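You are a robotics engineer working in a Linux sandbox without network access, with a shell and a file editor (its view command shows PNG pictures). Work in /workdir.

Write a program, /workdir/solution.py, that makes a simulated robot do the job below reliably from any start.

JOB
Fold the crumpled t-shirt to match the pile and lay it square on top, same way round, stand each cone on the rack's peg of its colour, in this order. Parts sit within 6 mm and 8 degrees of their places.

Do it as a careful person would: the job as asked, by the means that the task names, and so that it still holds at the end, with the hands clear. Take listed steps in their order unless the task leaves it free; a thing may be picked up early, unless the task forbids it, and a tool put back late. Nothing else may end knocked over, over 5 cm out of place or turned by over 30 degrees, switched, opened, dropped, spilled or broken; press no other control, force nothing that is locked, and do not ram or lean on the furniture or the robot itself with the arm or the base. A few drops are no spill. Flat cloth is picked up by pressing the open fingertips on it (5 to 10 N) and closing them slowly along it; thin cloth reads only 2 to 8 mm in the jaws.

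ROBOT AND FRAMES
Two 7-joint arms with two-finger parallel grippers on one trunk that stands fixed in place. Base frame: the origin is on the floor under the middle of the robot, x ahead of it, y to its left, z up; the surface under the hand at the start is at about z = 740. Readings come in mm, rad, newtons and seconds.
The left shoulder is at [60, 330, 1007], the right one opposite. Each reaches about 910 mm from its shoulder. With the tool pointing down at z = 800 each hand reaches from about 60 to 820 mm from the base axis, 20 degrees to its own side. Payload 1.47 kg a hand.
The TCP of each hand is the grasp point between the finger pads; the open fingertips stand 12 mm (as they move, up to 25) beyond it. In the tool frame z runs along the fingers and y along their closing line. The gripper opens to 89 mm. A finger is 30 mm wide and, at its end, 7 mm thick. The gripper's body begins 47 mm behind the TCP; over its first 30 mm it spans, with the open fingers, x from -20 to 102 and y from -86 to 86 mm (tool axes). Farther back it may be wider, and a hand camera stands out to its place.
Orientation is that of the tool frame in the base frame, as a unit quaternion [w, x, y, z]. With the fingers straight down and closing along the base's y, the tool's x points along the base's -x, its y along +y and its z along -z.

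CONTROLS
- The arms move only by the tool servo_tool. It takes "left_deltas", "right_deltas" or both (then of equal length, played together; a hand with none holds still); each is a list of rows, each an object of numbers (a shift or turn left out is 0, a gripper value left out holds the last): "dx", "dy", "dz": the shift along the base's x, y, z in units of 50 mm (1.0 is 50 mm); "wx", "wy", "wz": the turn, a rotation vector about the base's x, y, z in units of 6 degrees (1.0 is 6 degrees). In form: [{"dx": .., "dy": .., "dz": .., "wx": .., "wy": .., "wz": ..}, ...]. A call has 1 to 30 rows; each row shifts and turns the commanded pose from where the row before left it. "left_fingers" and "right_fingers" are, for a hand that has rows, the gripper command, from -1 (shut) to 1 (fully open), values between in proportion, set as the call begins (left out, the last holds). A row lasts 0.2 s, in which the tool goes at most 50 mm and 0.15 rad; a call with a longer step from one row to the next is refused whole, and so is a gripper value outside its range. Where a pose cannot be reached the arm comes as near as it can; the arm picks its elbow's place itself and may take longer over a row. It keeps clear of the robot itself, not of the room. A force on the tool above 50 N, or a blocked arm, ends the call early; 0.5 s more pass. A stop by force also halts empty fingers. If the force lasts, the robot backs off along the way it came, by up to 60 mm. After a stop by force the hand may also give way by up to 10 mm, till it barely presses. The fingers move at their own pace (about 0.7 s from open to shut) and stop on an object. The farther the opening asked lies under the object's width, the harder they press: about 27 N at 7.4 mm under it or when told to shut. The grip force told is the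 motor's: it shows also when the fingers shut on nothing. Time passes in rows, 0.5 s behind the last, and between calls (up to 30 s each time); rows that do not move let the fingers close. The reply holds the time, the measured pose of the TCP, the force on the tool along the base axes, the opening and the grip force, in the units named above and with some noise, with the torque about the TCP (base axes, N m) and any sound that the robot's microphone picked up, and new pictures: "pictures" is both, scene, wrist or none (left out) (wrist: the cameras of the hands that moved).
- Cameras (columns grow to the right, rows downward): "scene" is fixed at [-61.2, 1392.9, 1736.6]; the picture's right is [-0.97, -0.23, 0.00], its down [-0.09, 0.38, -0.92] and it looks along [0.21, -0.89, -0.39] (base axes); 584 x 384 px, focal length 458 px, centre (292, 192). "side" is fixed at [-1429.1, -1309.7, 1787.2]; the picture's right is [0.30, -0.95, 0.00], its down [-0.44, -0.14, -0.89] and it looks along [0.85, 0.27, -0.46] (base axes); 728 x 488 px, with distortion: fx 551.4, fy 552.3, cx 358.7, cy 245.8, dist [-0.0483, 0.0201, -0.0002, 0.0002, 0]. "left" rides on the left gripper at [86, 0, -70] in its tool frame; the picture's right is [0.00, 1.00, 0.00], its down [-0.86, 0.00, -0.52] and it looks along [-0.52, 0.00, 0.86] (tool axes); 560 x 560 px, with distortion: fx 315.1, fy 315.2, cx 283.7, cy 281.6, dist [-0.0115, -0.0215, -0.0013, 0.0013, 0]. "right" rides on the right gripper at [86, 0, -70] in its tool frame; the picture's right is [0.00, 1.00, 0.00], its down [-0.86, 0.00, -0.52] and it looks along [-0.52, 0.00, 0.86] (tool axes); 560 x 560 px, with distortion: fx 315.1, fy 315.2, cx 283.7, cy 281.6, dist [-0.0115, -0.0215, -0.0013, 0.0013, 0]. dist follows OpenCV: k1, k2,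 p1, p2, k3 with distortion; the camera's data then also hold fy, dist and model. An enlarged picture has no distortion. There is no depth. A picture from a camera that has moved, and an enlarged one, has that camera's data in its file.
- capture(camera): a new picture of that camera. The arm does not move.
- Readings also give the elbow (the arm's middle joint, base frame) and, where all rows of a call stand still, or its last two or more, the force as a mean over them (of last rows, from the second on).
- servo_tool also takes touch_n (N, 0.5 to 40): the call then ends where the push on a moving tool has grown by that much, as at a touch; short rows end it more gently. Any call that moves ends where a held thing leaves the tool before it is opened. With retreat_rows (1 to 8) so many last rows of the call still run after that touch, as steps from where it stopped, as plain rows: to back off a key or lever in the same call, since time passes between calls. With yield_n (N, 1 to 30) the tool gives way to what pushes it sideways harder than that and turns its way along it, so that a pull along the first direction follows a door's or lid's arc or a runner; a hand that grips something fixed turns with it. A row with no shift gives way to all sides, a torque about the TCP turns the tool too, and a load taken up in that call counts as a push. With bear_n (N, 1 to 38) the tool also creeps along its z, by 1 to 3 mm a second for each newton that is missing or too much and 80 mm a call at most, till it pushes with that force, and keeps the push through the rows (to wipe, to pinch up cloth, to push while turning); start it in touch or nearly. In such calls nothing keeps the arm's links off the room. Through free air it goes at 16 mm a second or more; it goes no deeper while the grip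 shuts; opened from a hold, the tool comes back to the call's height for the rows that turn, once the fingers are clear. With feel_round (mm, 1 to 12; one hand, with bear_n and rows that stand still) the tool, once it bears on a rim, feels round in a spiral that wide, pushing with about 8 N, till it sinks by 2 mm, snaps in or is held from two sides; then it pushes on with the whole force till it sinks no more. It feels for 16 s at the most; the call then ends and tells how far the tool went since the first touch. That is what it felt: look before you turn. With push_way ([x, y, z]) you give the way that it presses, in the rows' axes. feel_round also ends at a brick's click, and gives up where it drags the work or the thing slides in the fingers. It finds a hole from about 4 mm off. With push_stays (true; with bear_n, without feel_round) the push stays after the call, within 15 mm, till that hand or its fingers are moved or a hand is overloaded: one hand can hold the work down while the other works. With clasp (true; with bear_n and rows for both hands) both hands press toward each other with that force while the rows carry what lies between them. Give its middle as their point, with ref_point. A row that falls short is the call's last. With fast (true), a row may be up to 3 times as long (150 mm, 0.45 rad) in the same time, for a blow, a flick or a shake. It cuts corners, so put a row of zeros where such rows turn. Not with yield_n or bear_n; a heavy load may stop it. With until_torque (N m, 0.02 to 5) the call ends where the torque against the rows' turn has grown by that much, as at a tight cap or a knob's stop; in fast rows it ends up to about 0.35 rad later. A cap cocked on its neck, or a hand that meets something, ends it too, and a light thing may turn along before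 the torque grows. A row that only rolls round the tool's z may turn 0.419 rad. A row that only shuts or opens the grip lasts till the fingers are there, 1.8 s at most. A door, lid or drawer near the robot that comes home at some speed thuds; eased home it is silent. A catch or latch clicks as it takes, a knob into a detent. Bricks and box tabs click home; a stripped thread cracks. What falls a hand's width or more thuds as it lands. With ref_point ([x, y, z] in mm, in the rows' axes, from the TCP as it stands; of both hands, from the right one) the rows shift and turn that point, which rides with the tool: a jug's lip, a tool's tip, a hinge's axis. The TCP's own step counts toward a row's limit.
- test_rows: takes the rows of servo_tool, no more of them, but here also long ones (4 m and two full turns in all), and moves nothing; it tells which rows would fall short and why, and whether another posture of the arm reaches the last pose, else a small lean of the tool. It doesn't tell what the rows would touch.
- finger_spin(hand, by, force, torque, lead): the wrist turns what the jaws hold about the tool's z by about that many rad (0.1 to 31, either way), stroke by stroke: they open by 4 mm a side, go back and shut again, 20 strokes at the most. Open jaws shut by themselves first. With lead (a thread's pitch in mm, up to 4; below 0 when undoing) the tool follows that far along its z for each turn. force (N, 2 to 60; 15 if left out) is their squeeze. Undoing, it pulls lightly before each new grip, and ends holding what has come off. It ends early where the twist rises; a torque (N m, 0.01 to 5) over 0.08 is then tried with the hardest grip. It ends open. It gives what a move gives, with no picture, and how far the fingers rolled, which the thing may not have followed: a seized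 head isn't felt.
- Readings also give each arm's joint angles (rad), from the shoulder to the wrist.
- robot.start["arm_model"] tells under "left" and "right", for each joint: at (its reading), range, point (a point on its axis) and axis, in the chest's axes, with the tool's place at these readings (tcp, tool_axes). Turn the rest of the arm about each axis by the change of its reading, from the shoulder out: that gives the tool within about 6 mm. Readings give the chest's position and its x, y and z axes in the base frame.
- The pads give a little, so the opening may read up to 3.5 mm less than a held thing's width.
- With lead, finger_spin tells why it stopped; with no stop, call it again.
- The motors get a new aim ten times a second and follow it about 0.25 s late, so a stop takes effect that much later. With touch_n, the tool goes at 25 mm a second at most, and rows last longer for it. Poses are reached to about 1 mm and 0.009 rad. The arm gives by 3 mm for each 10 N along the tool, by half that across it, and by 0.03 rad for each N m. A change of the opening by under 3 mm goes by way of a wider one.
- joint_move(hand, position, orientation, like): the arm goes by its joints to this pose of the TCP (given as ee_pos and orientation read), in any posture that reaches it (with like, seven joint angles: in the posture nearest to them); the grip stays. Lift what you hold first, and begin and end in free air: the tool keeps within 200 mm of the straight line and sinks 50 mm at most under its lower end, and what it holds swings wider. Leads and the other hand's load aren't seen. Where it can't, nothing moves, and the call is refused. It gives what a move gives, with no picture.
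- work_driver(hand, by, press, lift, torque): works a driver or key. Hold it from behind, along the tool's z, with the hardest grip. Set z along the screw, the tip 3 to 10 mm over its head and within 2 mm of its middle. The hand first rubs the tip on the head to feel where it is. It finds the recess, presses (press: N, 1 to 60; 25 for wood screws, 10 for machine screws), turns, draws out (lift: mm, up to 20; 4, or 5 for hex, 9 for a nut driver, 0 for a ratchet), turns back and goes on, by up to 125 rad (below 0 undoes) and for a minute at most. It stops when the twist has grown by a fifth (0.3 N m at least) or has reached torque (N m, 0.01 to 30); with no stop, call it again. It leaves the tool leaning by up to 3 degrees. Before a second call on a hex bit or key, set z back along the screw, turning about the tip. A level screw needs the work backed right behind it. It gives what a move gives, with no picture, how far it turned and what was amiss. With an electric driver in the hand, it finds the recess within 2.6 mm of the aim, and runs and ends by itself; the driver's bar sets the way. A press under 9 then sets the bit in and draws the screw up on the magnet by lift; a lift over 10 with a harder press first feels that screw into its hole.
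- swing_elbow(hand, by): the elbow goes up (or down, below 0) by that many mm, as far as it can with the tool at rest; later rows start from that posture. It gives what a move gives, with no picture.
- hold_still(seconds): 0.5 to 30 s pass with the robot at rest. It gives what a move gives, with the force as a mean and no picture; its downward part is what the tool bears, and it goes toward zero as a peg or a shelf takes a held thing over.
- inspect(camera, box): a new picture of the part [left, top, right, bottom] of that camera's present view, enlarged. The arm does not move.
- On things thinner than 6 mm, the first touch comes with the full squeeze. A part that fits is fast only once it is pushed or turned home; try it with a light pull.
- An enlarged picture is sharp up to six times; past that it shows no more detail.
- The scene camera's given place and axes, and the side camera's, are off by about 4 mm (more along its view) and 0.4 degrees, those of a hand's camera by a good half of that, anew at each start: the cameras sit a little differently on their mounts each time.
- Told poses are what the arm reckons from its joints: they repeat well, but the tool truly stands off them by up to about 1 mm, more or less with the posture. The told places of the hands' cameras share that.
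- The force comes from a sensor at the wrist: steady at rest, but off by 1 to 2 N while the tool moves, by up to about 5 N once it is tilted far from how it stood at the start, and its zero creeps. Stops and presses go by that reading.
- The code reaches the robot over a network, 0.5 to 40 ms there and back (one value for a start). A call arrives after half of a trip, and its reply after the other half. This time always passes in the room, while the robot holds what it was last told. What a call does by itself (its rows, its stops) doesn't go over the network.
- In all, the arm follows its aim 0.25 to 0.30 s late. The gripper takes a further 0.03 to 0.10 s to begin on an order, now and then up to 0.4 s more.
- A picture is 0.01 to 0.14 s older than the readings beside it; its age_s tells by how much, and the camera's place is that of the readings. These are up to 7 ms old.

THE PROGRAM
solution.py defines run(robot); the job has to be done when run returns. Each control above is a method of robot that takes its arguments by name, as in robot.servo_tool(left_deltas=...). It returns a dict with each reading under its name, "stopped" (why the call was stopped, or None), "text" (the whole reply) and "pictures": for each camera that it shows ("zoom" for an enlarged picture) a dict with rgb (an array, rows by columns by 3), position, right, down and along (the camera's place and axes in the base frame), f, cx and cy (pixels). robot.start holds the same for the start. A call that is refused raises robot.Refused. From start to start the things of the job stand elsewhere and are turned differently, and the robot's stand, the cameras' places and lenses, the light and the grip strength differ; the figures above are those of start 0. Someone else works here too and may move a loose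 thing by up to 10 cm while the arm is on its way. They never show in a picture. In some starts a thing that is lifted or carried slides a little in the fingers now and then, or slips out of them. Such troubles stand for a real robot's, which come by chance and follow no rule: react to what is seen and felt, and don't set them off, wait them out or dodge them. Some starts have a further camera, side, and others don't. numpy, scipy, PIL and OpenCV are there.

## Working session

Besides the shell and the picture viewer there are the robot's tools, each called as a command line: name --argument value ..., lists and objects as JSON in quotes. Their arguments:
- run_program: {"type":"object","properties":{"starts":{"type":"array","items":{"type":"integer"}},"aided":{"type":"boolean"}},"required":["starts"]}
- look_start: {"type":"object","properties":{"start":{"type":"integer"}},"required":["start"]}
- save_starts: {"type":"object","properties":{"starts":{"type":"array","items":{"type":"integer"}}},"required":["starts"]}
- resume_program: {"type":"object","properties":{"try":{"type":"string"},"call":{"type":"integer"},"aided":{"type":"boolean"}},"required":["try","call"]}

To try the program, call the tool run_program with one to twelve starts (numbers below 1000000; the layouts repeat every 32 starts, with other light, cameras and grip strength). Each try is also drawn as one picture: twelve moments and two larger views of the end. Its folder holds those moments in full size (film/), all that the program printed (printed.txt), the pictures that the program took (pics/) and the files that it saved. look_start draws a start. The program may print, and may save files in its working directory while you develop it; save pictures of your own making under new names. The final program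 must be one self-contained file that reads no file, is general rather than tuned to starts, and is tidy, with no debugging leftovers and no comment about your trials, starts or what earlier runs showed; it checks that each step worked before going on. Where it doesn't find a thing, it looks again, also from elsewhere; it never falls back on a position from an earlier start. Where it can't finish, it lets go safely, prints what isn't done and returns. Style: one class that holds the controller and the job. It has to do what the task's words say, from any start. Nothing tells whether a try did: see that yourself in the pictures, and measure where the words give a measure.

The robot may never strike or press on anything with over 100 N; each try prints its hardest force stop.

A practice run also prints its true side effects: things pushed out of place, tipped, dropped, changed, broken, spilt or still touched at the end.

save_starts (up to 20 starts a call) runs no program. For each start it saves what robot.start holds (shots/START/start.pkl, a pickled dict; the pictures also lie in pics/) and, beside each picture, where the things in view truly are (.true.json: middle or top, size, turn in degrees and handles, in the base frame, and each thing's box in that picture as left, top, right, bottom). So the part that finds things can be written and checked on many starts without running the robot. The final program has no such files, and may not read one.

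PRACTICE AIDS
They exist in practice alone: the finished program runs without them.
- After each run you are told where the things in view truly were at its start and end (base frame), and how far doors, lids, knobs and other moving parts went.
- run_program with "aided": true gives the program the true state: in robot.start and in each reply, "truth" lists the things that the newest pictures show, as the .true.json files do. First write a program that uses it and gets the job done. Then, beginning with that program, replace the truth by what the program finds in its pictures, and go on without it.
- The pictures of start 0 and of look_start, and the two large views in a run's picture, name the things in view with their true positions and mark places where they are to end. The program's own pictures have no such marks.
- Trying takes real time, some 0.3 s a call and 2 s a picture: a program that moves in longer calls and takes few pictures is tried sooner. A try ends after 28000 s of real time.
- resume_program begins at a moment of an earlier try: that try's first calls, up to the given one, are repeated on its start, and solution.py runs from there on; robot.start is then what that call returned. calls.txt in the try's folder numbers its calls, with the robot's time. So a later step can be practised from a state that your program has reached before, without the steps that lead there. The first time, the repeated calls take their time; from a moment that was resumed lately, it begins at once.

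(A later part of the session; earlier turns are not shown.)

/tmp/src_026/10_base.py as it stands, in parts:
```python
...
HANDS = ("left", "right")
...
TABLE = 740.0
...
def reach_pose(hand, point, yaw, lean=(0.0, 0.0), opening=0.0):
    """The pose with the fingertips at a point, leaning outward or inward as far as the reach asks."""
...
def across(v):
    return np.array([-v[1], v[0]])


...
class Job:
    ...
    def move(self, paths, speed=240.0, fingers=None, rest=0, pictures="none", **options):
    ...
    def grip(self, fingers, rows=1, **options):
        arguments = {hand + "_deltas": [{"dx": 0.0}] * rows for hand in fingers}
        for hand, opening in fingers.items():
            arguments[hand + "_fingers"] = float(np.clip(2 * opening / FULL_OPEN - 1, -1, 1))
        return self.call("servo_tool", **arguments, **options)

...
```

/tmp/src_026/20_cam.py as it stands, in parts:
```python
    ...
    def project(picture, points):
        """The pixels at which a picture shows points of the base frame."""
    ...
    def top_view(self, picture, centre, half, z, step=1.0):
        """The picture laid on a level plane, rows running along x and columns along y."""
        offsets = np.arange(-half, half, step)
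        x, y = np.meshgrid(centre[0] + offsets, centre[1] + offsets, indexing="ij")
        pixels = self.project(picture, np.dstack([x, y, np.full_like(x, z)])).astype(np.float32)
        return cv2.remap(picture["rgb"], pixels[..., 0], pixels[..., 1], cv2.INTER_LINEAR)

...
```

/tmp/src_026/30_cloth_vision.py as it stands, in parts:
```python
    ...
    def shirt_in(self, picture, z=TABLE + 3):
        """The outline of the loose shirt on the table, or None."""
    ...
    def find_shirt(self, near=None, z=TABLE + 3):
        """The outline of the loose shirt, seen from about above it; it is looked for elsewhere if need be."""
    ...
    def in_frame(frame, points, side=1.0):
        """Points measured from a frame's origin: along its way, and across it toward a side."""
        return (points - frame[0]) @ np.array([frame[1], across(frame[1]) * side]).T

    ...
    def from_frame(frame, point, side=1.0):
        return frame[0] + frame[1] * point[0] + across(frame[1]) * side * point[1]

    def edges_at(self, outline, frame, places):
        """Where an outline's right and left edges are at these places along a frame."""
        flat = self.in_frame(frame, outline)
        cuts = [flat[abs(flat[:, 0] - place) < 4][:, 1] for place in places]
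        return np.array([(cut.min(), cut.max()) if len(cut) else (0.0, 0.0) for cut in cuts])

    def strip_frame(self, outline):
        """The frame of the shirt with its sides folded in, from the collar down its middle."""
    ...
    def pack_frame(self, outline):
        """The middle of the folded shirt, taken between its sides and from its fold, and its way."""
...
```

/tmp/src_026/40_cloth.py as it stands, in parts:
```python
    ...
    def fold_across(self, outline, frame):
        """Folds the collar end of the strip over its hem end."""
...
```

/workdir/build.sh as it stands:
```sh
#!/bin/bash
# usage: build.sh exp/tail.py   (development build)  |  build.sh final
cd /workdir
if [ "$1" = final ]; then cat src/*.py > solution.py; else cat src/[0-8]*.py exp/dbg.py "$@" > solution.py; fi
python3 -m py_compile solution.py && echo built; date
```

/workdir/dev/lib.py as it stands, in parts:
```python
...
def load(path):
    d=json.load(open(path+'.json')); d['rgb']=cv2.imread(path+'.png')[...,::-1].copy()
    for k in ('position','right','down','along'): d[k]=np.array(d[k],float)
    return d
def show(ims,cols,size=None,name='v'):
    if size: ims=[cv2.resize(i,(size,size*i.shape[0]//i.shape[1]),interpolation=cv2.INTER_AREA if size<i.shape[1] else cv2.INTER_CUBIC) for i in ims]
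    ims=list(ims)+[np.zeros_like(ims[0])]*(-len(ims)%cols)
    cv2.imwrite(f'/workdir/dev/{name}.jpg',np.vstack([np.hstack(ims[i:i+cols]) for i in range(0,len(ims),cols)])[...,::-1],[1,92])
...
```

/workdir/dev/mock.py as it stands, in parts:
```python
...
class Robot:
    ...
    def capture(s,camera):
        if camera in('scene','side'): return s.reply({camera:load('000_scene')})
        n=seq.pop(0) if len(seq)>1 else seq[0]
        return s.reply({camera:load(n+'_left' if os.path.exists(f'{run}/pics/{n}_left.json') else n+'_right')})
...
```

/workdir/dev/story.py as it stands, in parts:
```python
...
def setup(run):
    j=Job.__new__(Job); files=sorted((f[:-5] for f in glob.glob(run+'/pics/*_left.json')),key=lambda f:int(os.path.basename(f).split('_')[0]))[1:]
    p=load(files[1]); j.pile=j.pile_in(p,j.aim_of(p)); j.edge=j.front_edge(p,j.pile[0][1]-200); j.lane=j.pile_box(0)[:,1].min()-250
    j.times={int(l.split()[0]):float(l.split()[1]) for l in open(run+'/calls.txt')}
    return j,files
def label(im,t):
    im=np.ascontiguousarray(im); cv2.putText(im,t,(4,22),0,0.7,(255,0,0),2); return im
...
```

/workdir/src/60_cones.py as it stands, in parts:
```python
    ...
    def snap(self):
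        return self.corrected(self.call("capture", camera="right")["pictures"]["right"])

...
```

```bash
cd /workdir; cat dev/story.py; cat dev/ed.py; cat $(ls -t exp/*.py | head -1)
```

```text
"""python3 dev/story.py end RUNPREFIX | story RUN size [first last]"""
exec(open('/workdir/dev/lib.py').read())
def setup(run):
    j=Job.__new__(Job); files=sorted((f[:-5] for f in glob.glob(run+'/pics/*_left.json')),key=lambda f:int(os.path.basename(f).split('_')[0]))[1:]
    p=load(files[1]); j.pile=j.pile_in(p,j.aim_of(p)); j.edge=j.front_edge(p,j.pile[0][1]-200); j.lane=j.pile_box(0)[:,1].min()-250
    j.times={int(l.split()[0]):float(l.split()[1]) for l in open(run+'/calls.txt')}
    return j,files
def label(im,t):
    im=np.ascontiguousarray(im); cv2.putText(im,t,(4,22),0,0.7,(255,0,0),2); return im
if __name__=='__main__':
  if sys.argv[1]=='end':
    ims=[]
    for run in sorted(glob.glob('runs/'+sys.argv[2]+'*')):
        j,files=setup(run); p=load(files[-1])
        for f in files[::-1][1:4]:
            q=load(f)
            if np.linalg.norm(q['position']-p['position'])<30: j.pile=j.pile_in(q,j.pile[0].round()) or j.pile; break
        top=j.top_view(p,j.pile[0].round(),150,PILE_TOP+14,0.75).copy()
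        for m in j.from_frame(j.pile,(0,0))+resampled(np.array([[-114.5,-94.5],[-114.5,94.5],[114.5,94.5],[114.5,-94.5]]),10)@np.array([j.pile[1],across(j.pile[1])]):
            cv2.circle(top,tuple(((m-j.pile[0].round()+150)/0.75)[::-1].astype(int).tolist()),1,(255,0,0))
        f=j.in_frame(j.pile,j.stack_in(p)); print(run,len(files),f.min(0).round(),f.max(0).round(),np.ptp(f,axis=0).round())
        ims.append(label(top[::-1,::-1],run[-3:]))
    show(ims,4)
  else:
    run=sys.argv[2]; j,files=setup(run); ims=[]
    a,b=(int(x) for x in sys.argv[4:6]) if len(sys.argv)>4 else (0,9999)
    for f in sorted((f[:-5] for f in glob.glob(run+'/pics/*t.json')),key=lambda f:int(os.path.basename(f).split('_')[0]))[4:]:
        n=int(os.path.basename(f).split('_')[0]); p=load(f)
        if not a<=n<=b or p['position'][2]<1200 or p['position'][1]<j.lane-150 or (np.linalg.norm(j.aim_of(p)[1]-j.pile[0][1])<25 and len(sys.argv)<7): continue
        ims.append(label(j.top_view(p,np.array([j.edge+270,j.lane+60]).round(),380,743,2.0)[::-1,::-1],'%d t%d'%(n,j.times[n])))
    size=int(sys.argv[3]); show(ims,1700//size,size); print(len(ims),j.pile,j.edge,j.lane)
def sub(path, old, new):
    s=open(path).read(); assert s.count(old)==1, (path, old, s.count(old)); open(path,'w').write(s.replace(old,new))
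def cut(path, start, end, new):
    s=open(path).read(); a=s.index(start); b=s.index(end,a) if end else len(s); open(path,'w').write(s[:a]+new+s[b:])
B,M,V,C,W,K,J='src/10_base.py','src/20_cam.py','src/30_cloth_vision.py','src/40_cloth.py','src/50_cone_vision.py','src/60_cones.py','src/70_job.py'
PATIENCE, ONE_FOLDING = 720.0, 300.0
def variant(j, var):
    return dict(NECK_HOLD=(52.0, 76.0)[var % 2])
class Flat(Exception): pass
_rack = Job.rack_cones
def _rack_dbg(self):
    if self.state['time'] > 690: return set()
    left = _rack(self)
    log('== cones', left, [(t['name'], t.get('centre')) for t in self.state.get('truth', []) if 'cone' in t['name']], self.pegs(self.rack))
    if self.shirt_done and self.state['time'] < 640:
        def flat(*a): raise Flat()
        self.fold_sleeve = flat
        step, t0 = self.unstack, self.state['time']
        log('== FORCED REDO')
        try:
            while step and self.state['time'] < min(t0 + 260, 790):
                self.tries[step.__name__] += 1
                if self.tries[step.__name__] > 7: step = self.unravel
                try: step = step()
                except Trouble: pass
            self.stage = 'last'; self.find_shirt()
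        except Flat: log('== FLAT', self.state['time'] - t0)
        except Trouble: pass
    return left
Job.rack_cones = _rack_dbg
```

```bash
cd /workdir; cat > /tmp/t13.py <<'EOF'
__name__='x'
exec(open('dev/story.py').read())
np.set_printoptions(precision=1,suppress=True,linewidth=200)
def pic(s,n): return load(glob.glob('runs/026_start%d/pics/%03d_*t.json'%(s,n))[0][:-5])
JS={}
def job(s):
    if s not in JS: JS[s]=setup('runs/026_start%d'%s)[0]
    return JS[s]
ims=[]
for s,a,b in ((195,196,214),(208,194,213),(193,685,712),(199,184,258)):
    j=job(s); p=pic(s,a); o=j.shirt_in(p); f=j.strip_frame(o)
    c=j.from_frame(f,(215,0)).round()
    ims.append(label(j.top_view(p,c,240,743,1.1)[::-1,::-1],'%d %d'%(s,a)))
    ims.append(label(j.top_view(pic(s,b),c,240,754,1.1)[::-1,::-1],'%d %d'%(s,b)))
    print(s,f, j.pile,j.edge,j.lane)
show(ims,4)
EOF
python3 /tmp/t13.py; ls runs/026_start199/pics | sort -n | tr '\n' ' ' | sed 's/[0-9]*_[a-z]*.json//g'
```

```text
195 (array([335.2, -13.1]), array([ 1. , -0.1])) (array([470.7, 328.4]), array([ 1., -0.])) 299.8 -19.240507270789237
208 (array([342.4,   0.1]), array([ 1., -0.])) (array([465.3, 367.1]), array([1. , 0.2])) 304.5 -2.3860163149208233
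193 (array([273.1, 121.4]), array([ 1. , -0.1])) (array([357.8, 468.9]), array([1. , 0.1])) 200.39999999999998 111.90207996522588
199 (array([261. ,   6.2]), array([ 1. , -0.1])) (array([384.8, 324.5]), array([1., 0.])) 242.7 -20.0
 000_left.png  000_right.png  000_scene.png  000_side.png  002_left.png  004_left.png  007_right.png  009_right.png  011_right.png  014_right.png  016_right.png  018_right.png  022_right.png  025_right.png  043_right.png  045_right.png  048_right.png  065_right.png  068_left.png  070_left.png  085_right.png  105_right.png  125_right.png  127_right.png  145_right.png  147_right.png  163_right.png  184_right.png  211_right.png  234_right.png  256_left.png  258_right.png  272_left.png  274_right.png  276_right.png  284_right.png  295_right.png  297_right.png  305_right.png  317_right.png  319_right.png  328_right.png  338_right.png  340_right.png  349_right.png  359_right.png  361_right.png  378_right.png  380_right.png  395_right.png  397_right.png  413_right.png  415_right.png  423_right.png  435_right.png 
```

View /workdir/dev/v.jpg

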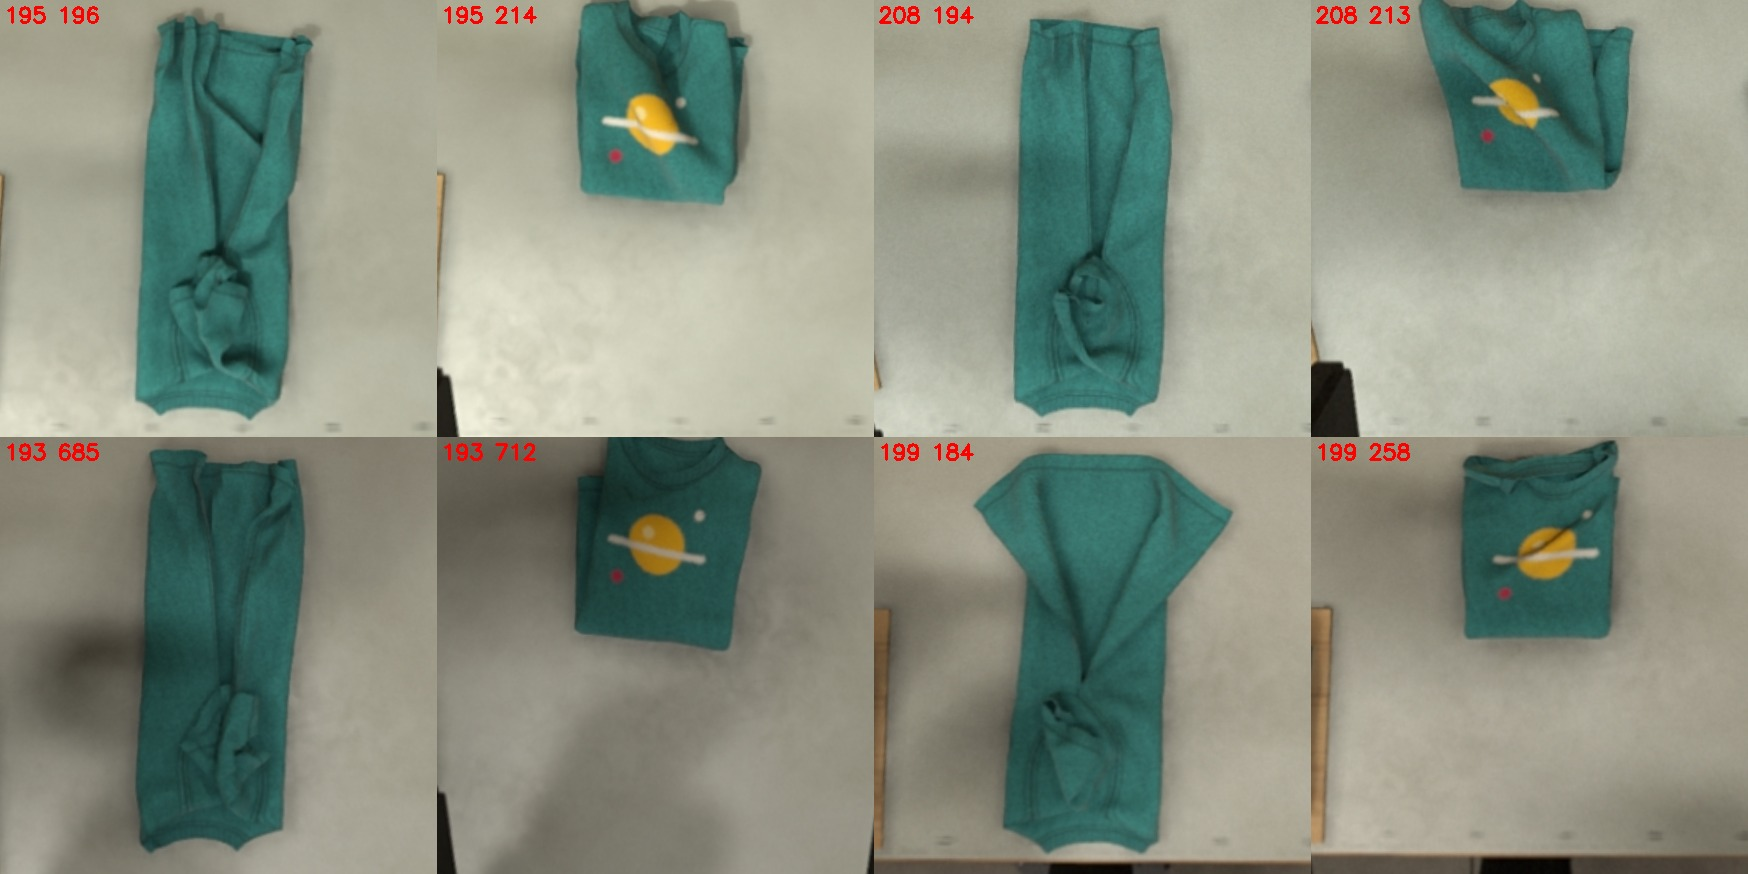

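```bash
cd /workdir; sed -n 160,180p runs/026_start208/calls.txt; cat > /tmp/t14.py <<'EOF'
__name__='x'
exec(open('dev/story.py').read())
def pic(s,n): return load(glob.glob('runs/026_start%d/pics/%03d_*t.json'%(s,n))[0][:-5])
for s,a in ((208,194),(195,196)):
    j=setup('runs/026_start%d'%s)[0]; o=j.shirt_in(pic(s,a)); f=j.strip_frame(o)
    open('exp/state%d.py'%s,'w').write('OUT=np.array(%r)\nFRAME=(np.array(%r),np.array(%r))\nPILE=(np.array(%r),np.array(%r))\nEDGE,LANE=%r,%r\n'%(o.round(1).tolist(),f[0].tolist(),f[1].tolist(),j.pile[0].tolist(),j.pile[1].tolist(),float(j.edge),float(j.lane)))
    flat=j.in_frame(f,o); edges=abs(j.edges_at(o,f,[50.0])[0,::-1]); print(s,edges)
EOF
python3 /tmp/t14.py; cat > exp/e20.py <<'EOF'

def shots(j, tag, wrist=True):
    ims = []
    if wrist:
        for h in HANDS:
            ims.append(j.robot.capture(camera=h)['pictures'][h]['rgb'])
    sc = j.start['pictures']['scene']
    c = j.project(sc, np.r_[j.from_frame(FRAME, (330.0, 0.0)), TABLE + 30])
    box = [int(c[0] - 55), int(c[1] - 40), int(c[0] + 55), int(c[1] + 40)]
    z = j.robot.inspect(camera='scene', box=box)['pictures']['zoom']['rgb']
    ims.append(cv2.resize(z, (770, 560)))
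    cv2.imwrite('x_%s.jpg' % tag, np.hstack(ims)[..., ::-1])

def setup(robot):
    j = Job(robot)
    j.pile, j.edge, j.lane = PILE, EDGE, LANE
    j.start = {'pictures': {'scene': robot.capture(camera='scene')['pictures']['scene']}}
    return j

def result(j):
    o = j.find_shirt(j.shirt, TABLE + 14)
    f = j.pack_frame(o); s = j.in_frame(f, o)
    print('pack', np.ptp(s, axis=0).round(), j.edges_at(o, f, [-80., -40, 0, 40, 70, 90]).round().T)
    cv2.imwrite('x_pack.jpg', j.top_view(j.picture, f[0].round(), 170, 754, 0.6)[::-1, ::-1, ::-1])

def run(robot):
    j = setup(robot)
    old = Job.let_go
    def let_go(self, hands, way=(0.0, 0.0), opening=16.0):
        shots(self, '1down')
        self.grip(dict.fromkeys(hands, opening))
        shots(self, '2open')
        paths = {}
        for hand in hands:
            tip, pose = self.tip(hand), self.pose(hand)
            paths[hand] = [reach_pose(hand, tip + step, pose[3], pose[4:], opening)
                           for step in ([*way, 0.0], [*np.multiply(way, 1.3), 30.0], [*np.multiply(way, 1.3), 80.0], [*np.multiply(way, 1.3), 170.0])]
        self.move({h: p[:2] for h, p in paths.items()}, 160.0); shots(self, '3up30')
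        self.move({h: p[2:3] for h, p in paths.items()}, 160.0); shots(self, '4up80')
        self.move({h: p[3:] for h, p in paths.items()}, 160.0); shots(self, '5up170')
    Job.let_go = let_go
    oldturn = Job.turn_over
    def turn(self, *a):
        shots(self, '0held'); oldturn(self, *a)
    Job.turn_over = turn
    j.fold_across(OUT, FRAME)
    result(j)
EOF
./build.sh exp/state208.py exp/e20.py; grep -n "def aim_of" -A5 src/*.py
```

```text
160 298.6 s servo_tool
161 298.7 s capture
162 301.9 s servo_tool
163 304.9 s servo_tool
164 309.6 s servo_tool
165 313.4 s servo_tool
166 314.4 s servo_tool
167 316.5 s servo_tool
168 318.2 s servo_tool
169 319.1 s servo_tool
170 324.7 s servo_tool
171 325.8 s servo_tool
172 330.4 s servo_tool
173 331.5 s servo_tool
174 333.6 s servo_tool
175 336.1 s servo_tool
176 336.2 s capture
177 339.3 s servo_tool
178 339.3 s capture
179 342.5 s servo_tool
180 342.5 s capture
208 [79.95620571 78.46107007]
195 [77.95811637 78.98839844]
built
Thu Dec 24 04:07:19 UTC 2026
src/50_cone_vision.py:166:    def aim_of(self, picture):
src/50_cone_vision.py-167-        return self.on_plane(picture, np.array([picture["cx"], picture["cy"]]), TABLE)[:2].round()
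src/50_cone_vision.py-168-
src/50_cone_vision.py-169-    def cones_in(self, picture, colours):
src/50_cone_vision.py-170-        """The cones of these colours that a picture shows."""
src/50_cone_vision.py-171-        near = self.aim_of(picture)
```

resume_program --try "026_start208" --call 166

```text
start 208: the program ran to its end; ended at 344 s after 32 calls; force stops 0; side effects: none; picture: runs/027_start208/film.png
truly, at the start (base frame, mm): teal t-shirt middle [749.0, 454.0, 772.0], its own corners (two of the hem, then the upper outer ends) [[670.0, 459.0, 741.0], [743.0, 459.0, 741.0], [786.0, 350.0, 741.0], [704.0, 537.0, 741.0]], the middle of its top edge [829.0, 422.0, 745.0], 20% lying open; peg rack middle [673.0, -367.0, 768.0], turned -75.0 degrees; batch thread cone middle [347.0, -212.0, 782.0], turned 96.0 degrees; batch thread cone middle [436.0, -601.0, 782.0], turned -76.0 degrees; batch thread cone middle [503.0, -275.0, 782.0], turned -154.0 degrees; batch thread cone middle [412.0, -460.0, 788.0], turned 115.0 degrees; batch thread cone middle [324.0, -459.0, 782.0], turned 140.0 degrees; thread board middle [417.0, -425.0, 743.0], turned -90.0 degrees; folded teal t-shirt middle [464.0, 365.0, 798.0], turned -77.0 degrees; folded teal t-shirt middle [471.0, 363.0, 777.0], turned -76.0 degrees; folded teal t-shirt middle [469.0, 366.0, 756.0], turned -78.0 degrees; t-shirt board middle [469.0, 365.0, 743.0], turned -77.0 degrees
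truly, at the end (base frame, mm): teal t-shirt middle [688.0, 3.0, 756.0], its own corners (two of the hem, then the upper outer ends) [[762.0, 9.0, 756.0], [752.0, -102.0, 747.0], [677.0, 25.0, 756.0], [762.0, 63.0, 749.0]], the middle of its top edge [787.0, 43.0, 760.0], 28% lying open; peg rack middle [673.0, -367.0, 768.0], turned -75.0 degrees; batch thread cone middle [549.0, -515.0, 782.0], turned 96.0 degrees; batch thread cone middle [436.0, -601.0, 782.0], turned -76.0 degrees; batch thread cone middle [547.0, -423.0, 782.0], turned -154.0 degrees; batch thread cone middle [412.0, -460.0, 788.0], turned 115.0 degrees; batch thread cone middle [324.0, -459.0, 782.0], turned 140.0 degrees; folded teal t-shirt middle [464.0, 365.0, 798.0], turned -77.0 degrees; folded teal t-shirt middle [471.0, 363.0, 777.0], turned -76.0 degrees
pack [225. 232.] [[ -86.  -95. -100. -105.  -77.  -51.]
 [  90.   92.   97.  107.  115.  119.]]
```

```bash
cd /workdir; ls runs/027_start208; cat runs/027_start208/log.txt | cut -c1-260; cd runs/027_start208; python3 -c "
import cv2,numpy as np
ims=[cv2.imread('x_%s.jpg'%t) for t in ('0held','1down','2open')]
cv2.imwrite('/workdir/dev/v.jpg',cv2.resize(np.vstack(ims),None,fx=0.9,fy=0.9))
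ims=[cv2.imread('x_%s.jpg'%t) for t in ('3up30','4up80','5up170')]
cv2.imwrite('/workdir/dev/v2.jpg',cv2.resize(np.vstack(ims),None,fx=0.9,fy=0.9))"
```

```text
calls.txt
film
film.png
log.txt
pics
printed.txt
solution.py
x_0held.jpg
x_1down.jpg
x_2open.jpg
x_3up30.jpg
x_4up80.jpg
x_5up170.jpg
x_pack.jpg
#1 se7 t317 | L 368,66,994 y269 l-0,-14 w16.4 F0,0,0 J1.3,-0.4,-0.6 | R 371,-67,994 y-272 l0,14 w88.8 F0,0,0 J1.0,-0.4,-0.4  
#2 se6 t320 | L 369,60,773 y269 l-0,-14 w30.4 F-0,1,1 J1.4,0.2,-0.7 | R 370,-59,773 y-271 l0,15 w29.5 F0,1,1 J1.1,0.2,-0.3  
#3 se2 t321 | L 370,60,771 y269 l-0,-15 w30.4 F-0,1,5 J1.4,0.2,-0.7 | R 373,-58,770 y-271 l1,15 w30.0 F1,-1,7 J1.1,0.2,-0.3  
#4 se1 t326 | L 370,59,771 y268 l-0,-14 w2.4 F1,1,5 J1.4,0.2,-0.7 | R 373,-56,771 y-271 l0,15 w4.1 F2,0,6 J1.1,0.2,-0.3  
#5 se3 t328 | L 369,60,783 y268 l-0,-15 w2.4 F-0,0,1 J1.4,0.2,-0.7 | R 371,-57,781 y-271 l0,15 w3.6 F0,1,0 J1.1,0.1,-0.4  
#6 se16 t332 | L 758,60,789 y268 l4,-16 w2.4 F-0,-1,0 J0.5,1.2,-0.6 | R 749,-82,788 y-271 l2,15 w3.6 F0,2,0 J0.5,1.1,-0.4  
#7 se1 t333 | L 758,60,789 y268 l4,-16 w30.4 F-0,0,1 J0.5,1.2,-0.6 | R 749,-82,788 y-271 l2,15 w29.5 F0,0,0 J0.5,1.1,-0.4  
#8 se2 t335 | L 770,60,818 y268 l7,-17 w30.4 F-0,0,0 J0.5,1.2,-0.6 | R 760,-83,816 y-272 l5,16 w29.5 F0,1,0 J0.5,1.1,-0.4  
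#9 se2 t336 | L 769,60,869 y268 l9,-18 w30.4 F-1,0,1 J0.6,1.1,-0.6 | R 760,-84,868 y-272 l5,16 w29.5 F0,1,-0 J0.4,1.0,-0.4  
#10 se3 t338 | L 768,63,958 y268 l12,-19 w30.4 F-0,0,0 J0.6,1.0,-0.6 | R 760,-83,960 y-271 l10,18 w29.5 F-0,1,-0 J0.5,0.9,-0.4  
#11 se9 t341 | L 301,619,1101 y214 l-0,-0 w30.4 F0,0,0 J0.5,-0.8,-0.9  
#12 se5 t344 | L 300,620,1099 y214 l0,0 w30.4 F-0,0,0 J0.5,-0.8,-0.9 | R 583,-24,1190 y-180 l15,0 w88.8 F0,0,0 J0.8,0.4,-0.4  
#13 ca0 t344  
```

View /workdir/dev/v.jpg

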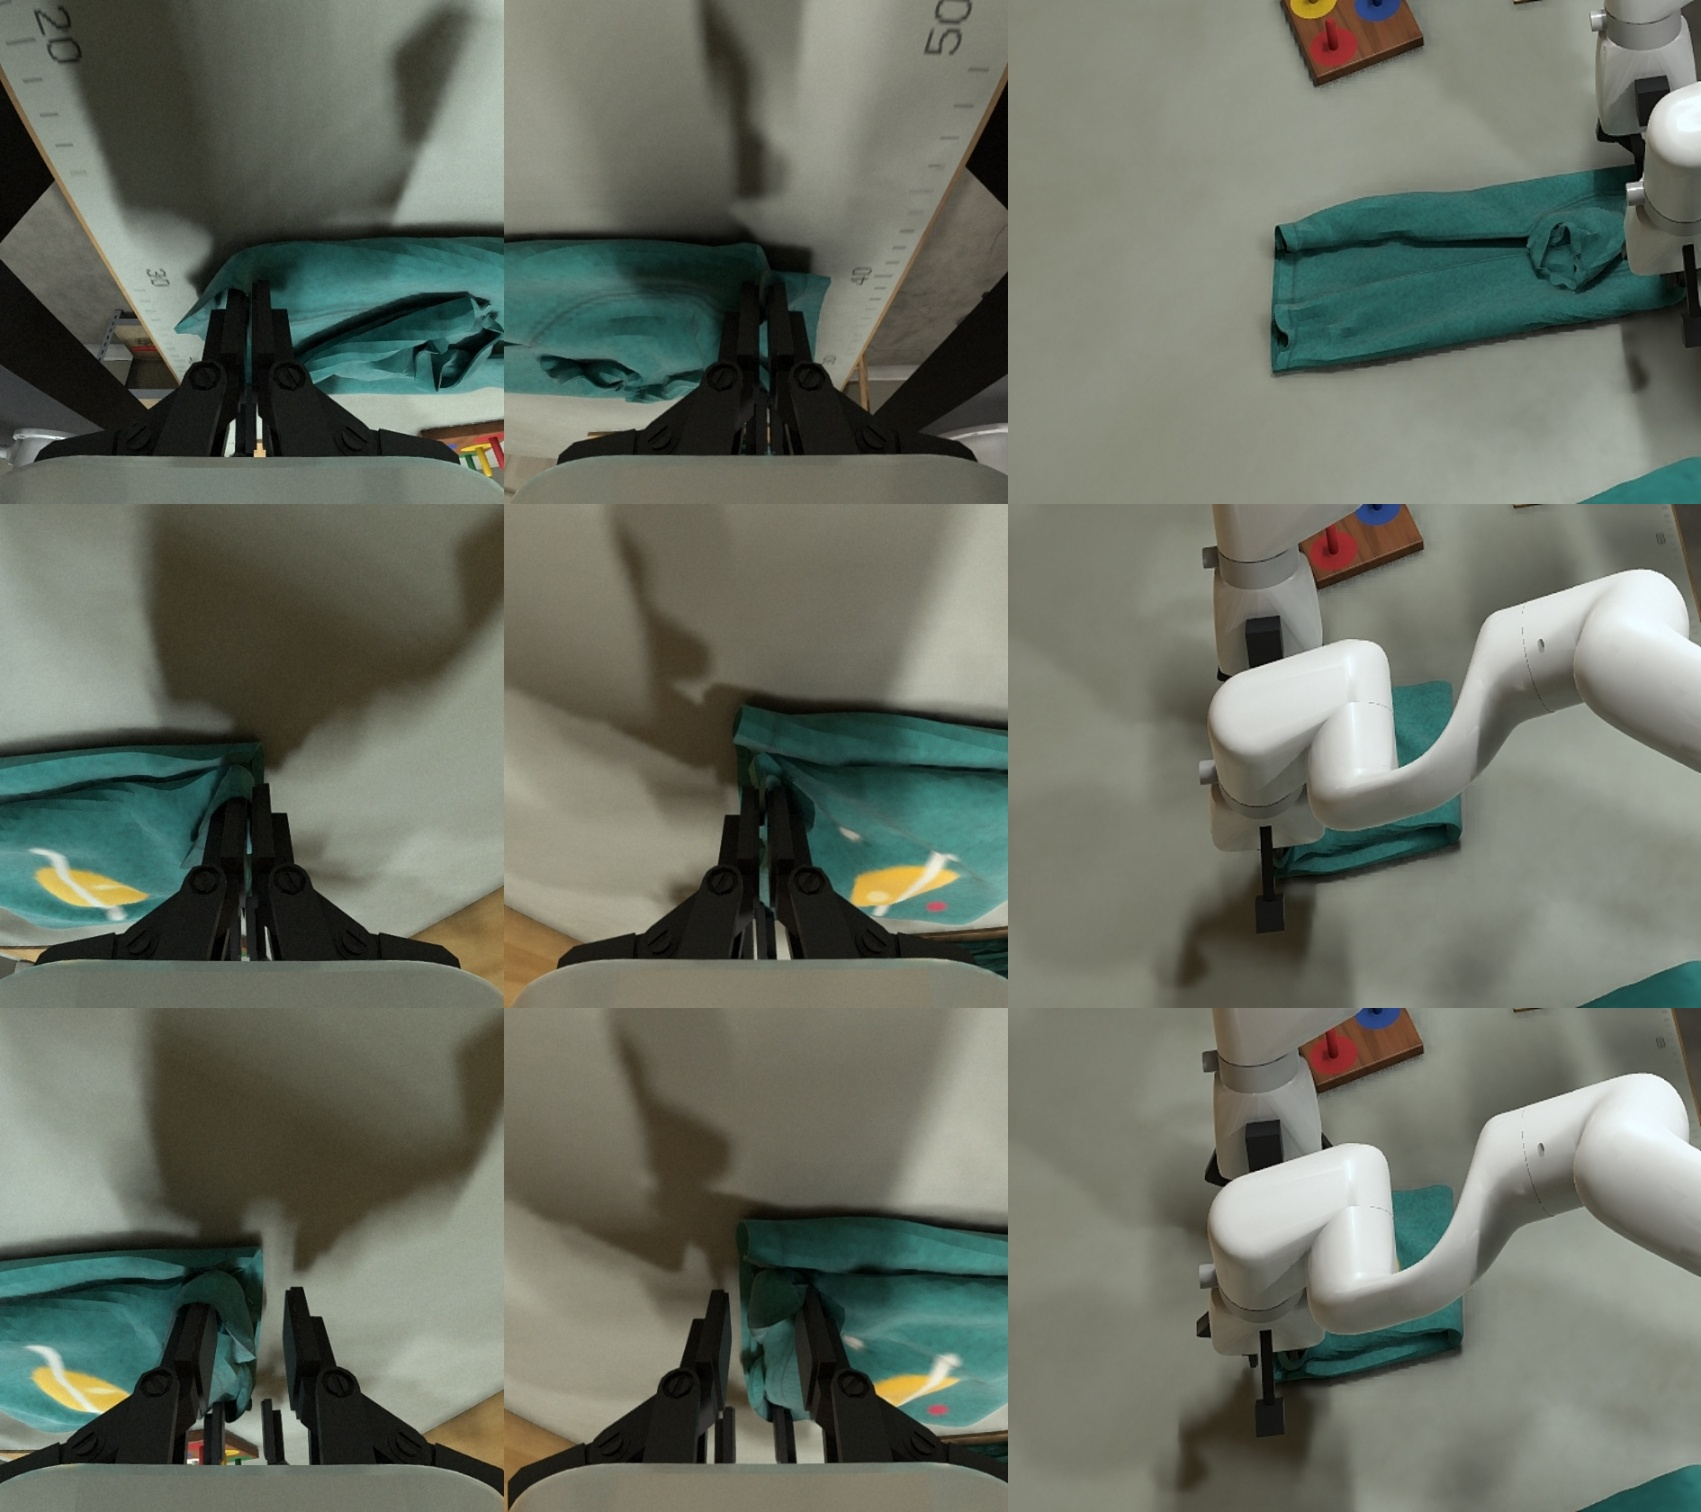

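View /workdir/dev/v2.jpg

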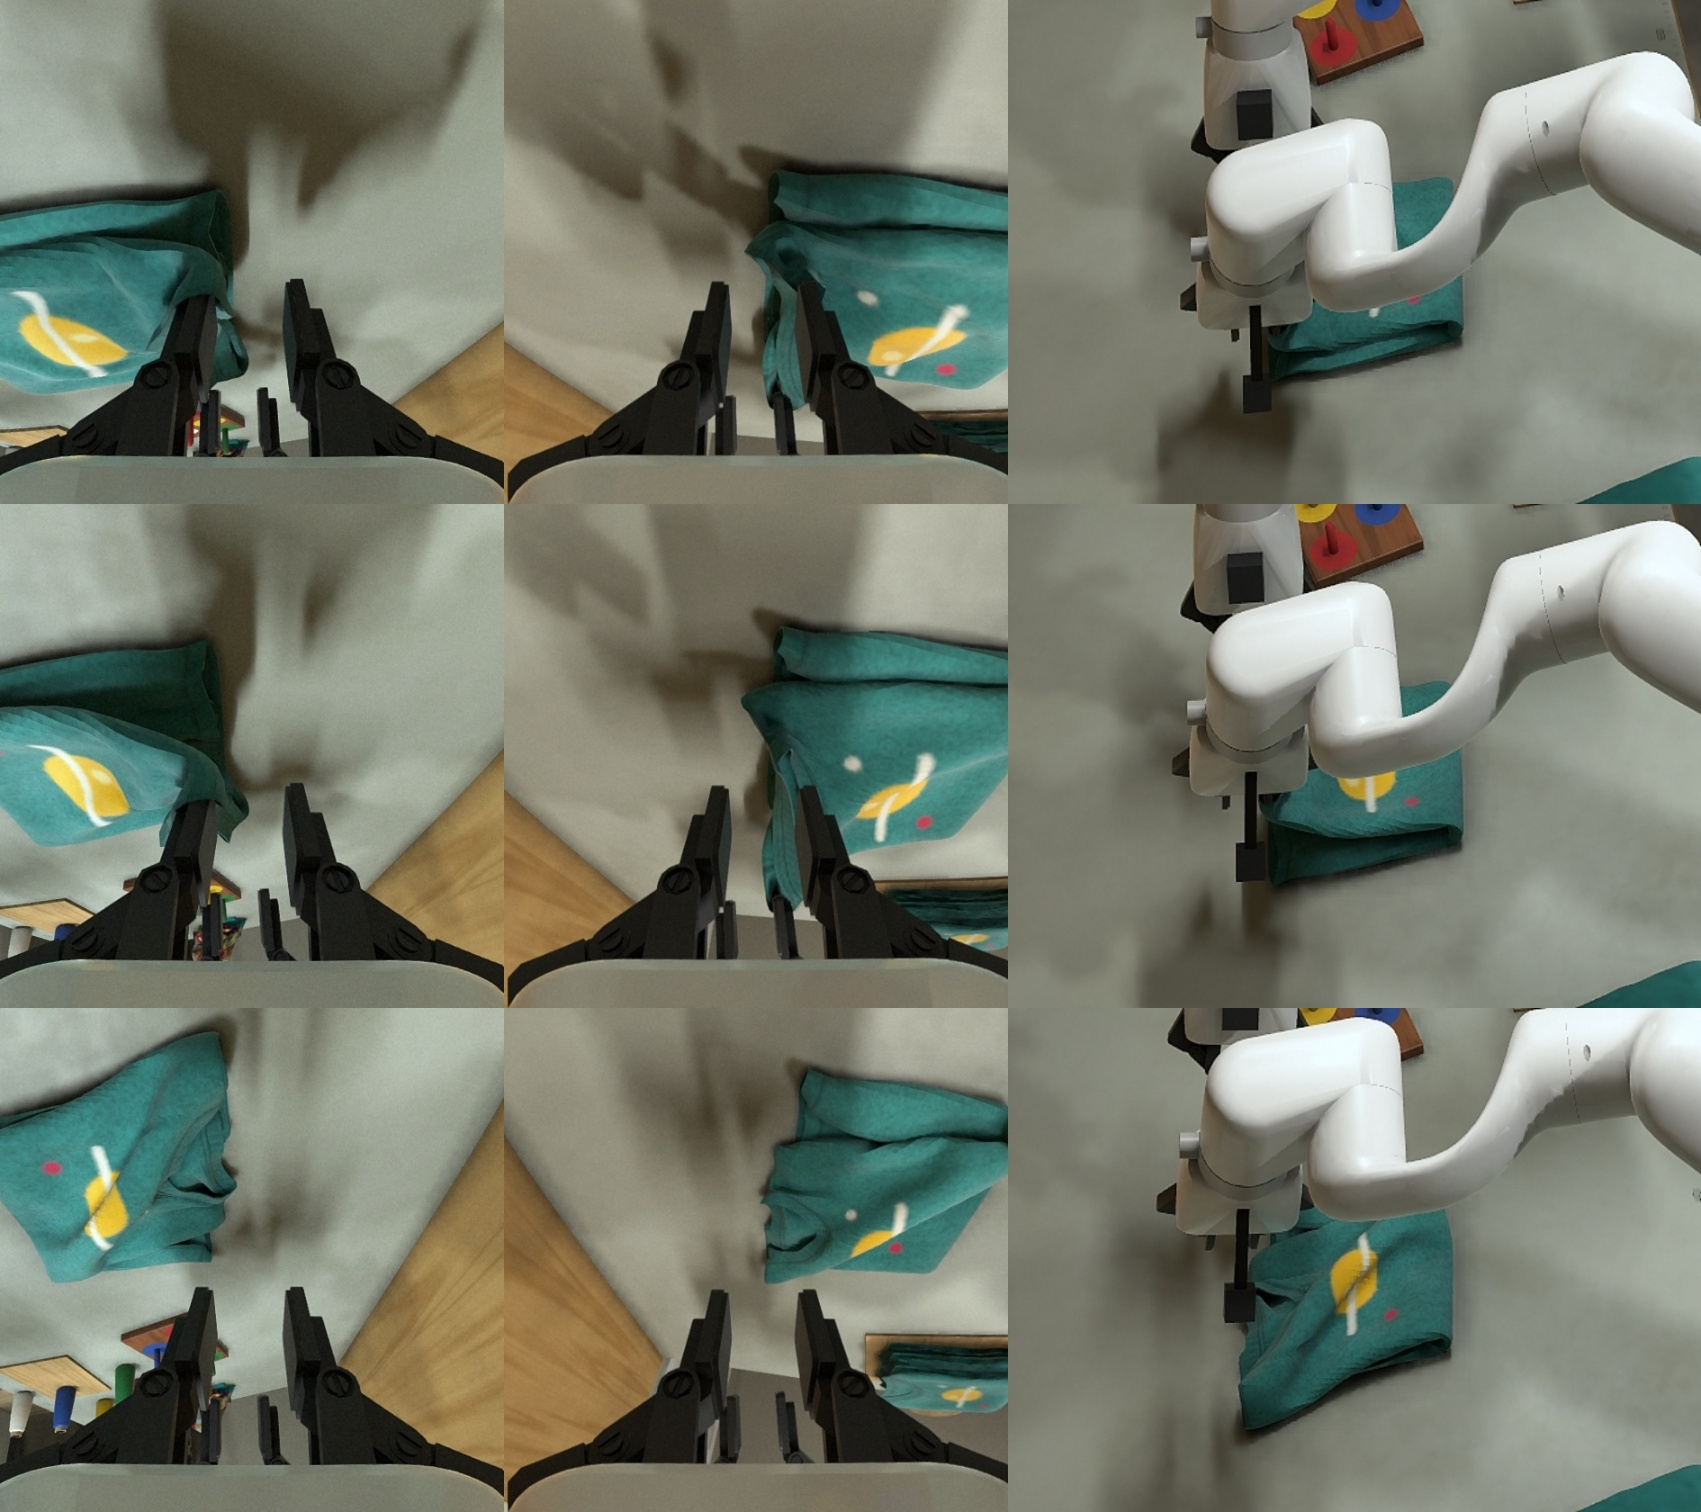

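```bash
cd /workdir/runs/027_start208; python3 -c "
import cv2,numpy as np
r=[]
for x0 in (150,560+170):
  r.append(np.hstack([cv2.resize(((cv2.imread('x_%s.jpg'%t)[240:460,x0:x0+200]/255.)**0.6*255).astype(np.uint8),None,fx=1.8,fy=1.8,interpolation=cv2.INTER_CUBIC) for t in ('0held','1down','2open','3up30','4up80')]))
cv2.imwrite('/workdir/dev/v.jpg',np.vstack(r))"
```

```text
(no output)
```

View /workdir/dev/v.jpg

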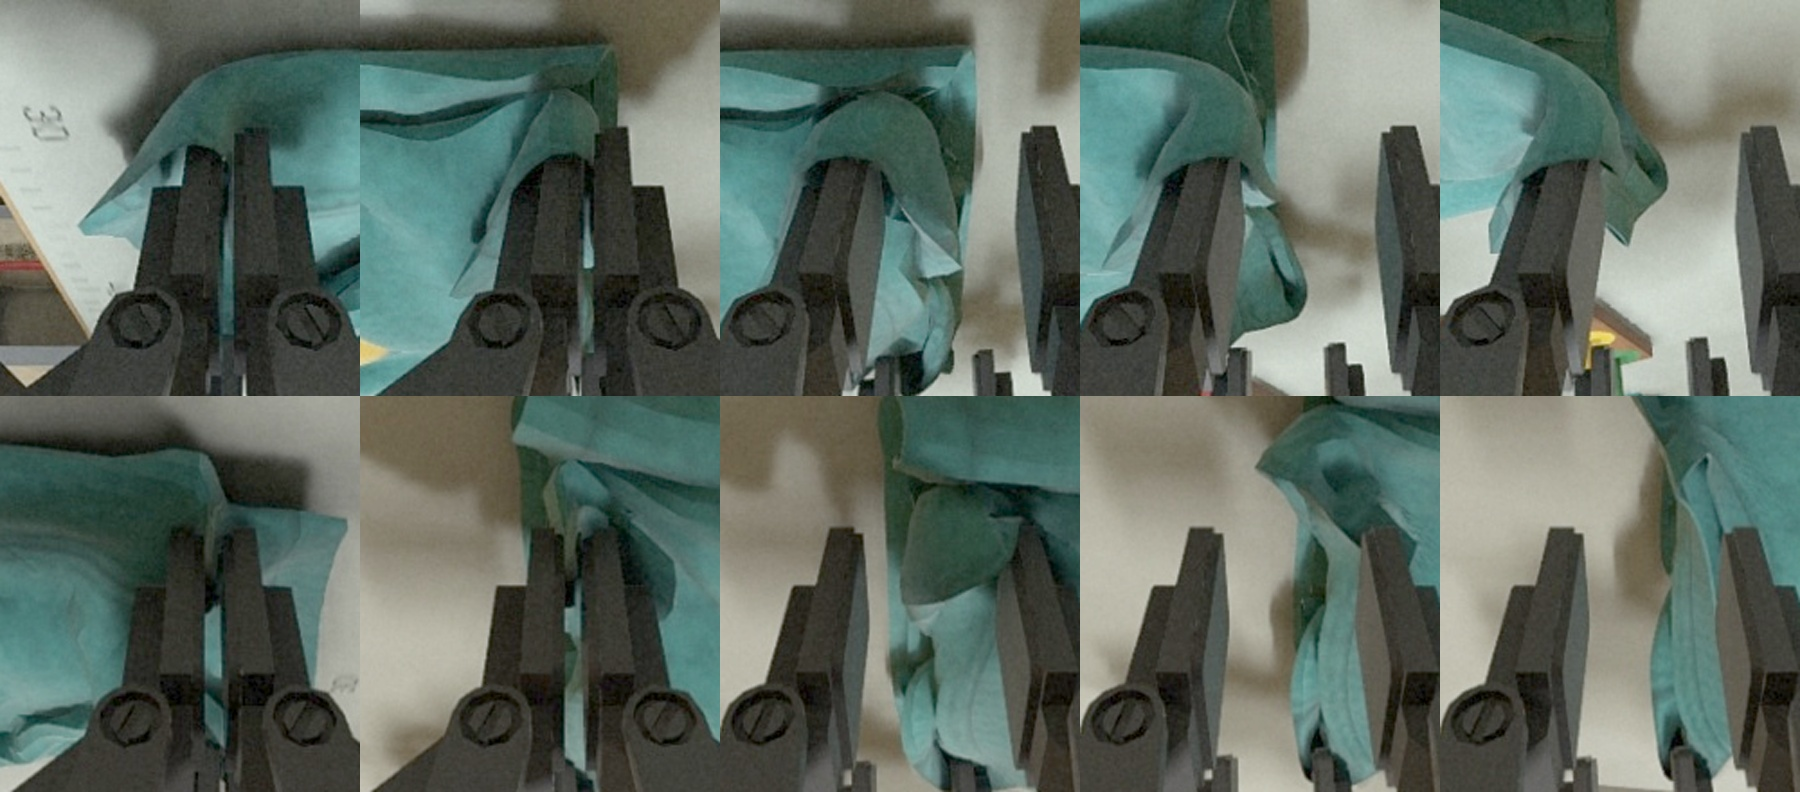

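```bash
cd /workdir; python3 - <<'EOF'
s=open('exp/e20.py').read()
open('exp/e20base.py','w').write(s[:s.index('def run(robot)')]+'''
SHOTS=[]
def tipshot(j, hand):
    rgb = j.robot.capture(camera=hand)['pictures'][hand]['rgb']
    SHOTS.append(rgb[140:460, 120:440])
    n = len(SHOTS); ims = SHOTS + [SHOTS[0] * 0] * (-n % 5)
    cv2.imwrite('x_tips.jpg', np.vstack([np.hstack(ims[k:k + 5]) for k in range(0, len(ims), 5)])[..., ::-1])
''')
open('exp/e21.py','w').write('''
def run(robot):
    j = setup(robot)
    old = Job.let_go
    def let_go(self, hands, way=(0.0, 0.0), opening=16.0):
        hand = 'left'
        out = across(FRAME[1])
        self.grip({hand: opening}); tipshot(self, hand)
        tip, pose = self.tip(hand), self.pose(hand)
        for o, z in ((10, 6), (20, 12), (30, 20), (42, 30), (50, 80)):
            self.move({hand: reach_pose(hand, tip + [*(out * o + way * 0.5), z], pose[3], pose[4:], opening)}, 160.0)
            tipshot(self, hand)
        old(self, ['right'], way, opening); tipshot(self, 'right')
    Job.let_go = let_go
    j.fold_across(OUT, FRAME)
    result(j)
''')
EOF
./build.sh exp/state208.py exp/e20base.py exp/e21.py
```

```text
built
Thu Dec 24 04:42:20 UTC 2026
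```

resume_program --try "026_start208" --call 166

```text
start 208: the program ran to its end; ended at 347 s after 26 calls; force stops 0; side effects: none; picture: runs/028_start208/film.png
truly, at the start (base frame, mm): teal t-shirt middle [749.0, 454.0, 772.0], its own corners (two of the hem, then the upper outer ends) [[670.0, 459.0, 741.0], [743.0, 459.0, 741.0], [786.0, 350.0, 741.0], [704.0, 537.0, 741.0]], the middle of its top edge [829.0, 422.0, 745.0], 20% lying open; peg rack middle [673.0, -367.0, 768.0], turned -75.0 degrees; batch thread cone middle [347.0, -212.0, 782.0], turned 96.0 degrees; batch thread cone middle [436.0, -601.0, 782.0], turned -76.0 degrees; batch thread cone middle [503.0, -275.0, 782.0], turned -154.0 degrees; batch thread cone middle [412.0, -460.0, 788.0], turned 115.0 degrees; batch thread cone middle [324.0, -459.0, 782.0], turned 140.0 degrees; thread board middle [417.0, -425.0, 743.0], turned -90.0 degrees; folded teal t-shirt middle [464.0, 365.0, 798.0], turned -77.0 degrees; folded teal t-shirt middle [471.0, 363.0, 777.0], turned -76.0 degrees; folded teal t-shirt middle [469.0, 366.0, 756.0], turned -78.0 degrees; t-shirt board middle [469.0, 365.0, 743.0], turned -77.0 degrees
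truly, at the end (base frame, mm): teal t-shirt middle [681.0, -12.0, 756.0], its own corners (two of the hem, then the upper outer ends) [[767.0, 15.0, 750.0], [751.0, -53.0, 754.0], [682.0, 24.0, 753.0], [691.0, 25.0, 755.0]], the middle of its top edge [776.0, -24.0, 764.0], 25% lying open; peg rack middle [673.0, -367.0, 768.0], turned -75.0 degrees; batch thread cone middle [549.0, -515.0, 782.0], turned 96.0 degrees; batch thread cone middle [436.0, -601.0, 782.0], turned -76.0 degrees; batch thread cone middle [547.0, -423.0, 782.0], turned -154.0 degrees; batch thread cone middle [412.0, -460.0, 788.0], turned 115.0 degrees; batch thread cone middle [324.0, -459.0, 782.0], turned 140.0 degrees; folded teal t-shirt middle [464.0, 365.0, 798.0], turned -77.0 degrees
pack [215. 181.] [[-84. -87. -85. -84. -93. -35.]
 [ 83.  85.  87.  88.  86.  70.]]
```

```bash
cd /workdir; cat > dev/x.sh <<'EOF'
#!/bin/bash
cd /workdir; r=$(ls -d runs/0* | tail -1); r=${1:-$r}; echo $r; sed -n '4,30p' $r/log.txt | cut -c1-170
python3 -c "
import cv2,numpy as np
a=cv2.imread('$r/x_tips.jpg'); b=cv2.imread('$r/x_pack.jpg')
if a is not None:
    a=((a/255.)**0.7*255).astype(np.uint8); b=cv2.resize(b,(a.shape[0],a.shape[0])); b=np.hstack([a,b])
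cv2.imwrite('dev/v.jpg',cv2.resize(b,None,fx=0.8,fy=0.8))"
EOF
chmod +x dev/x.sh; dev/x.sh
```

```text
runs/028_start208
#4 se1 t326 | L 370,59,771 y269 l-0,-14 w2.8 F1,0,5 J1.4,0.2,-0.7 | R 371,-58,771 y-272 l1,14 w3.2 F0,1,4 J1.1,0.2,-0.3  
#5 se3 t327 | L 368,60,783 y269 l-0,-14 w2.4 F0,0,0 J1.4,0.2,-0.7 | R 370,-59,782 y-271 l0,14 w3.2 F0,0,0 J1.1,0.1,-0.4  
#6 se16 t332 | L 758,59,789 y269 l5,-16 w2.4 F-0,0,1 J0.5,1.2,-0.6 | R 748,-81,789 y-272 l2,15 w3.2 F-0,1,1 J0.5,1.1,-0.4  
#7 se1 t334 | L 758,60,788 y269 l5,-16 w30.4 F0,0,0 J0.5,1.2,-0.6  
#8 se1 t335 | L 763,69,795 y268 l6,-17 w30.4 F-0,-1,1 J0.5,1.2,-0.6  
#9 se1 t335 | L 763,79,799 y269 l5,-16 w30.4 F-0,-2,0 J0.5,1.2,-0.6  
#10 se1 t336 | L 764,90,808 y269 l5,-16 w30.4 F-0,-2,0 J0.5,1.2,-0.6  
#11 se1 t337 | L 764,102,819 y269 l5,-16 w30.4 F-0,0,0 J0.5,1.1,-0.6  
#12 se2 t338 | L 764,109,868 y269 l5,-16 w30.4 F-0,1,0 J0.5,1.1,-0.6  
#13 se1 t339 | R 749,-81,788 y-272 l2,15 w30.4 F0,1,1 J0.5,1.1,-0.4  
#14 se7 t341 | R 759,-82,958 y-271 l9,17 w30.4 F-0,1,0 J0.4,0.9,-0.4  
#15 se1 t343 | L 763,110,911 y268 l6,-17 w30.4 F-0,0,1 J0.5,1.0,-0.6  
#16 se8 t345 | L 300,619,1100 y214 l0,-1 w30.4 F0,0,1 J0.5,-0.8,-0.9  
#17 se5 t347 | L 300,621,1103 y214 l-0,0 w30.4 F-1,0,0 J0.5,-0.7,-0.9 | R 582,-24,1189 y-180 l15,0 w88.8 F-0,1,0 J0.8,0.4,-0.4  
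#18 ca0 t347  
```

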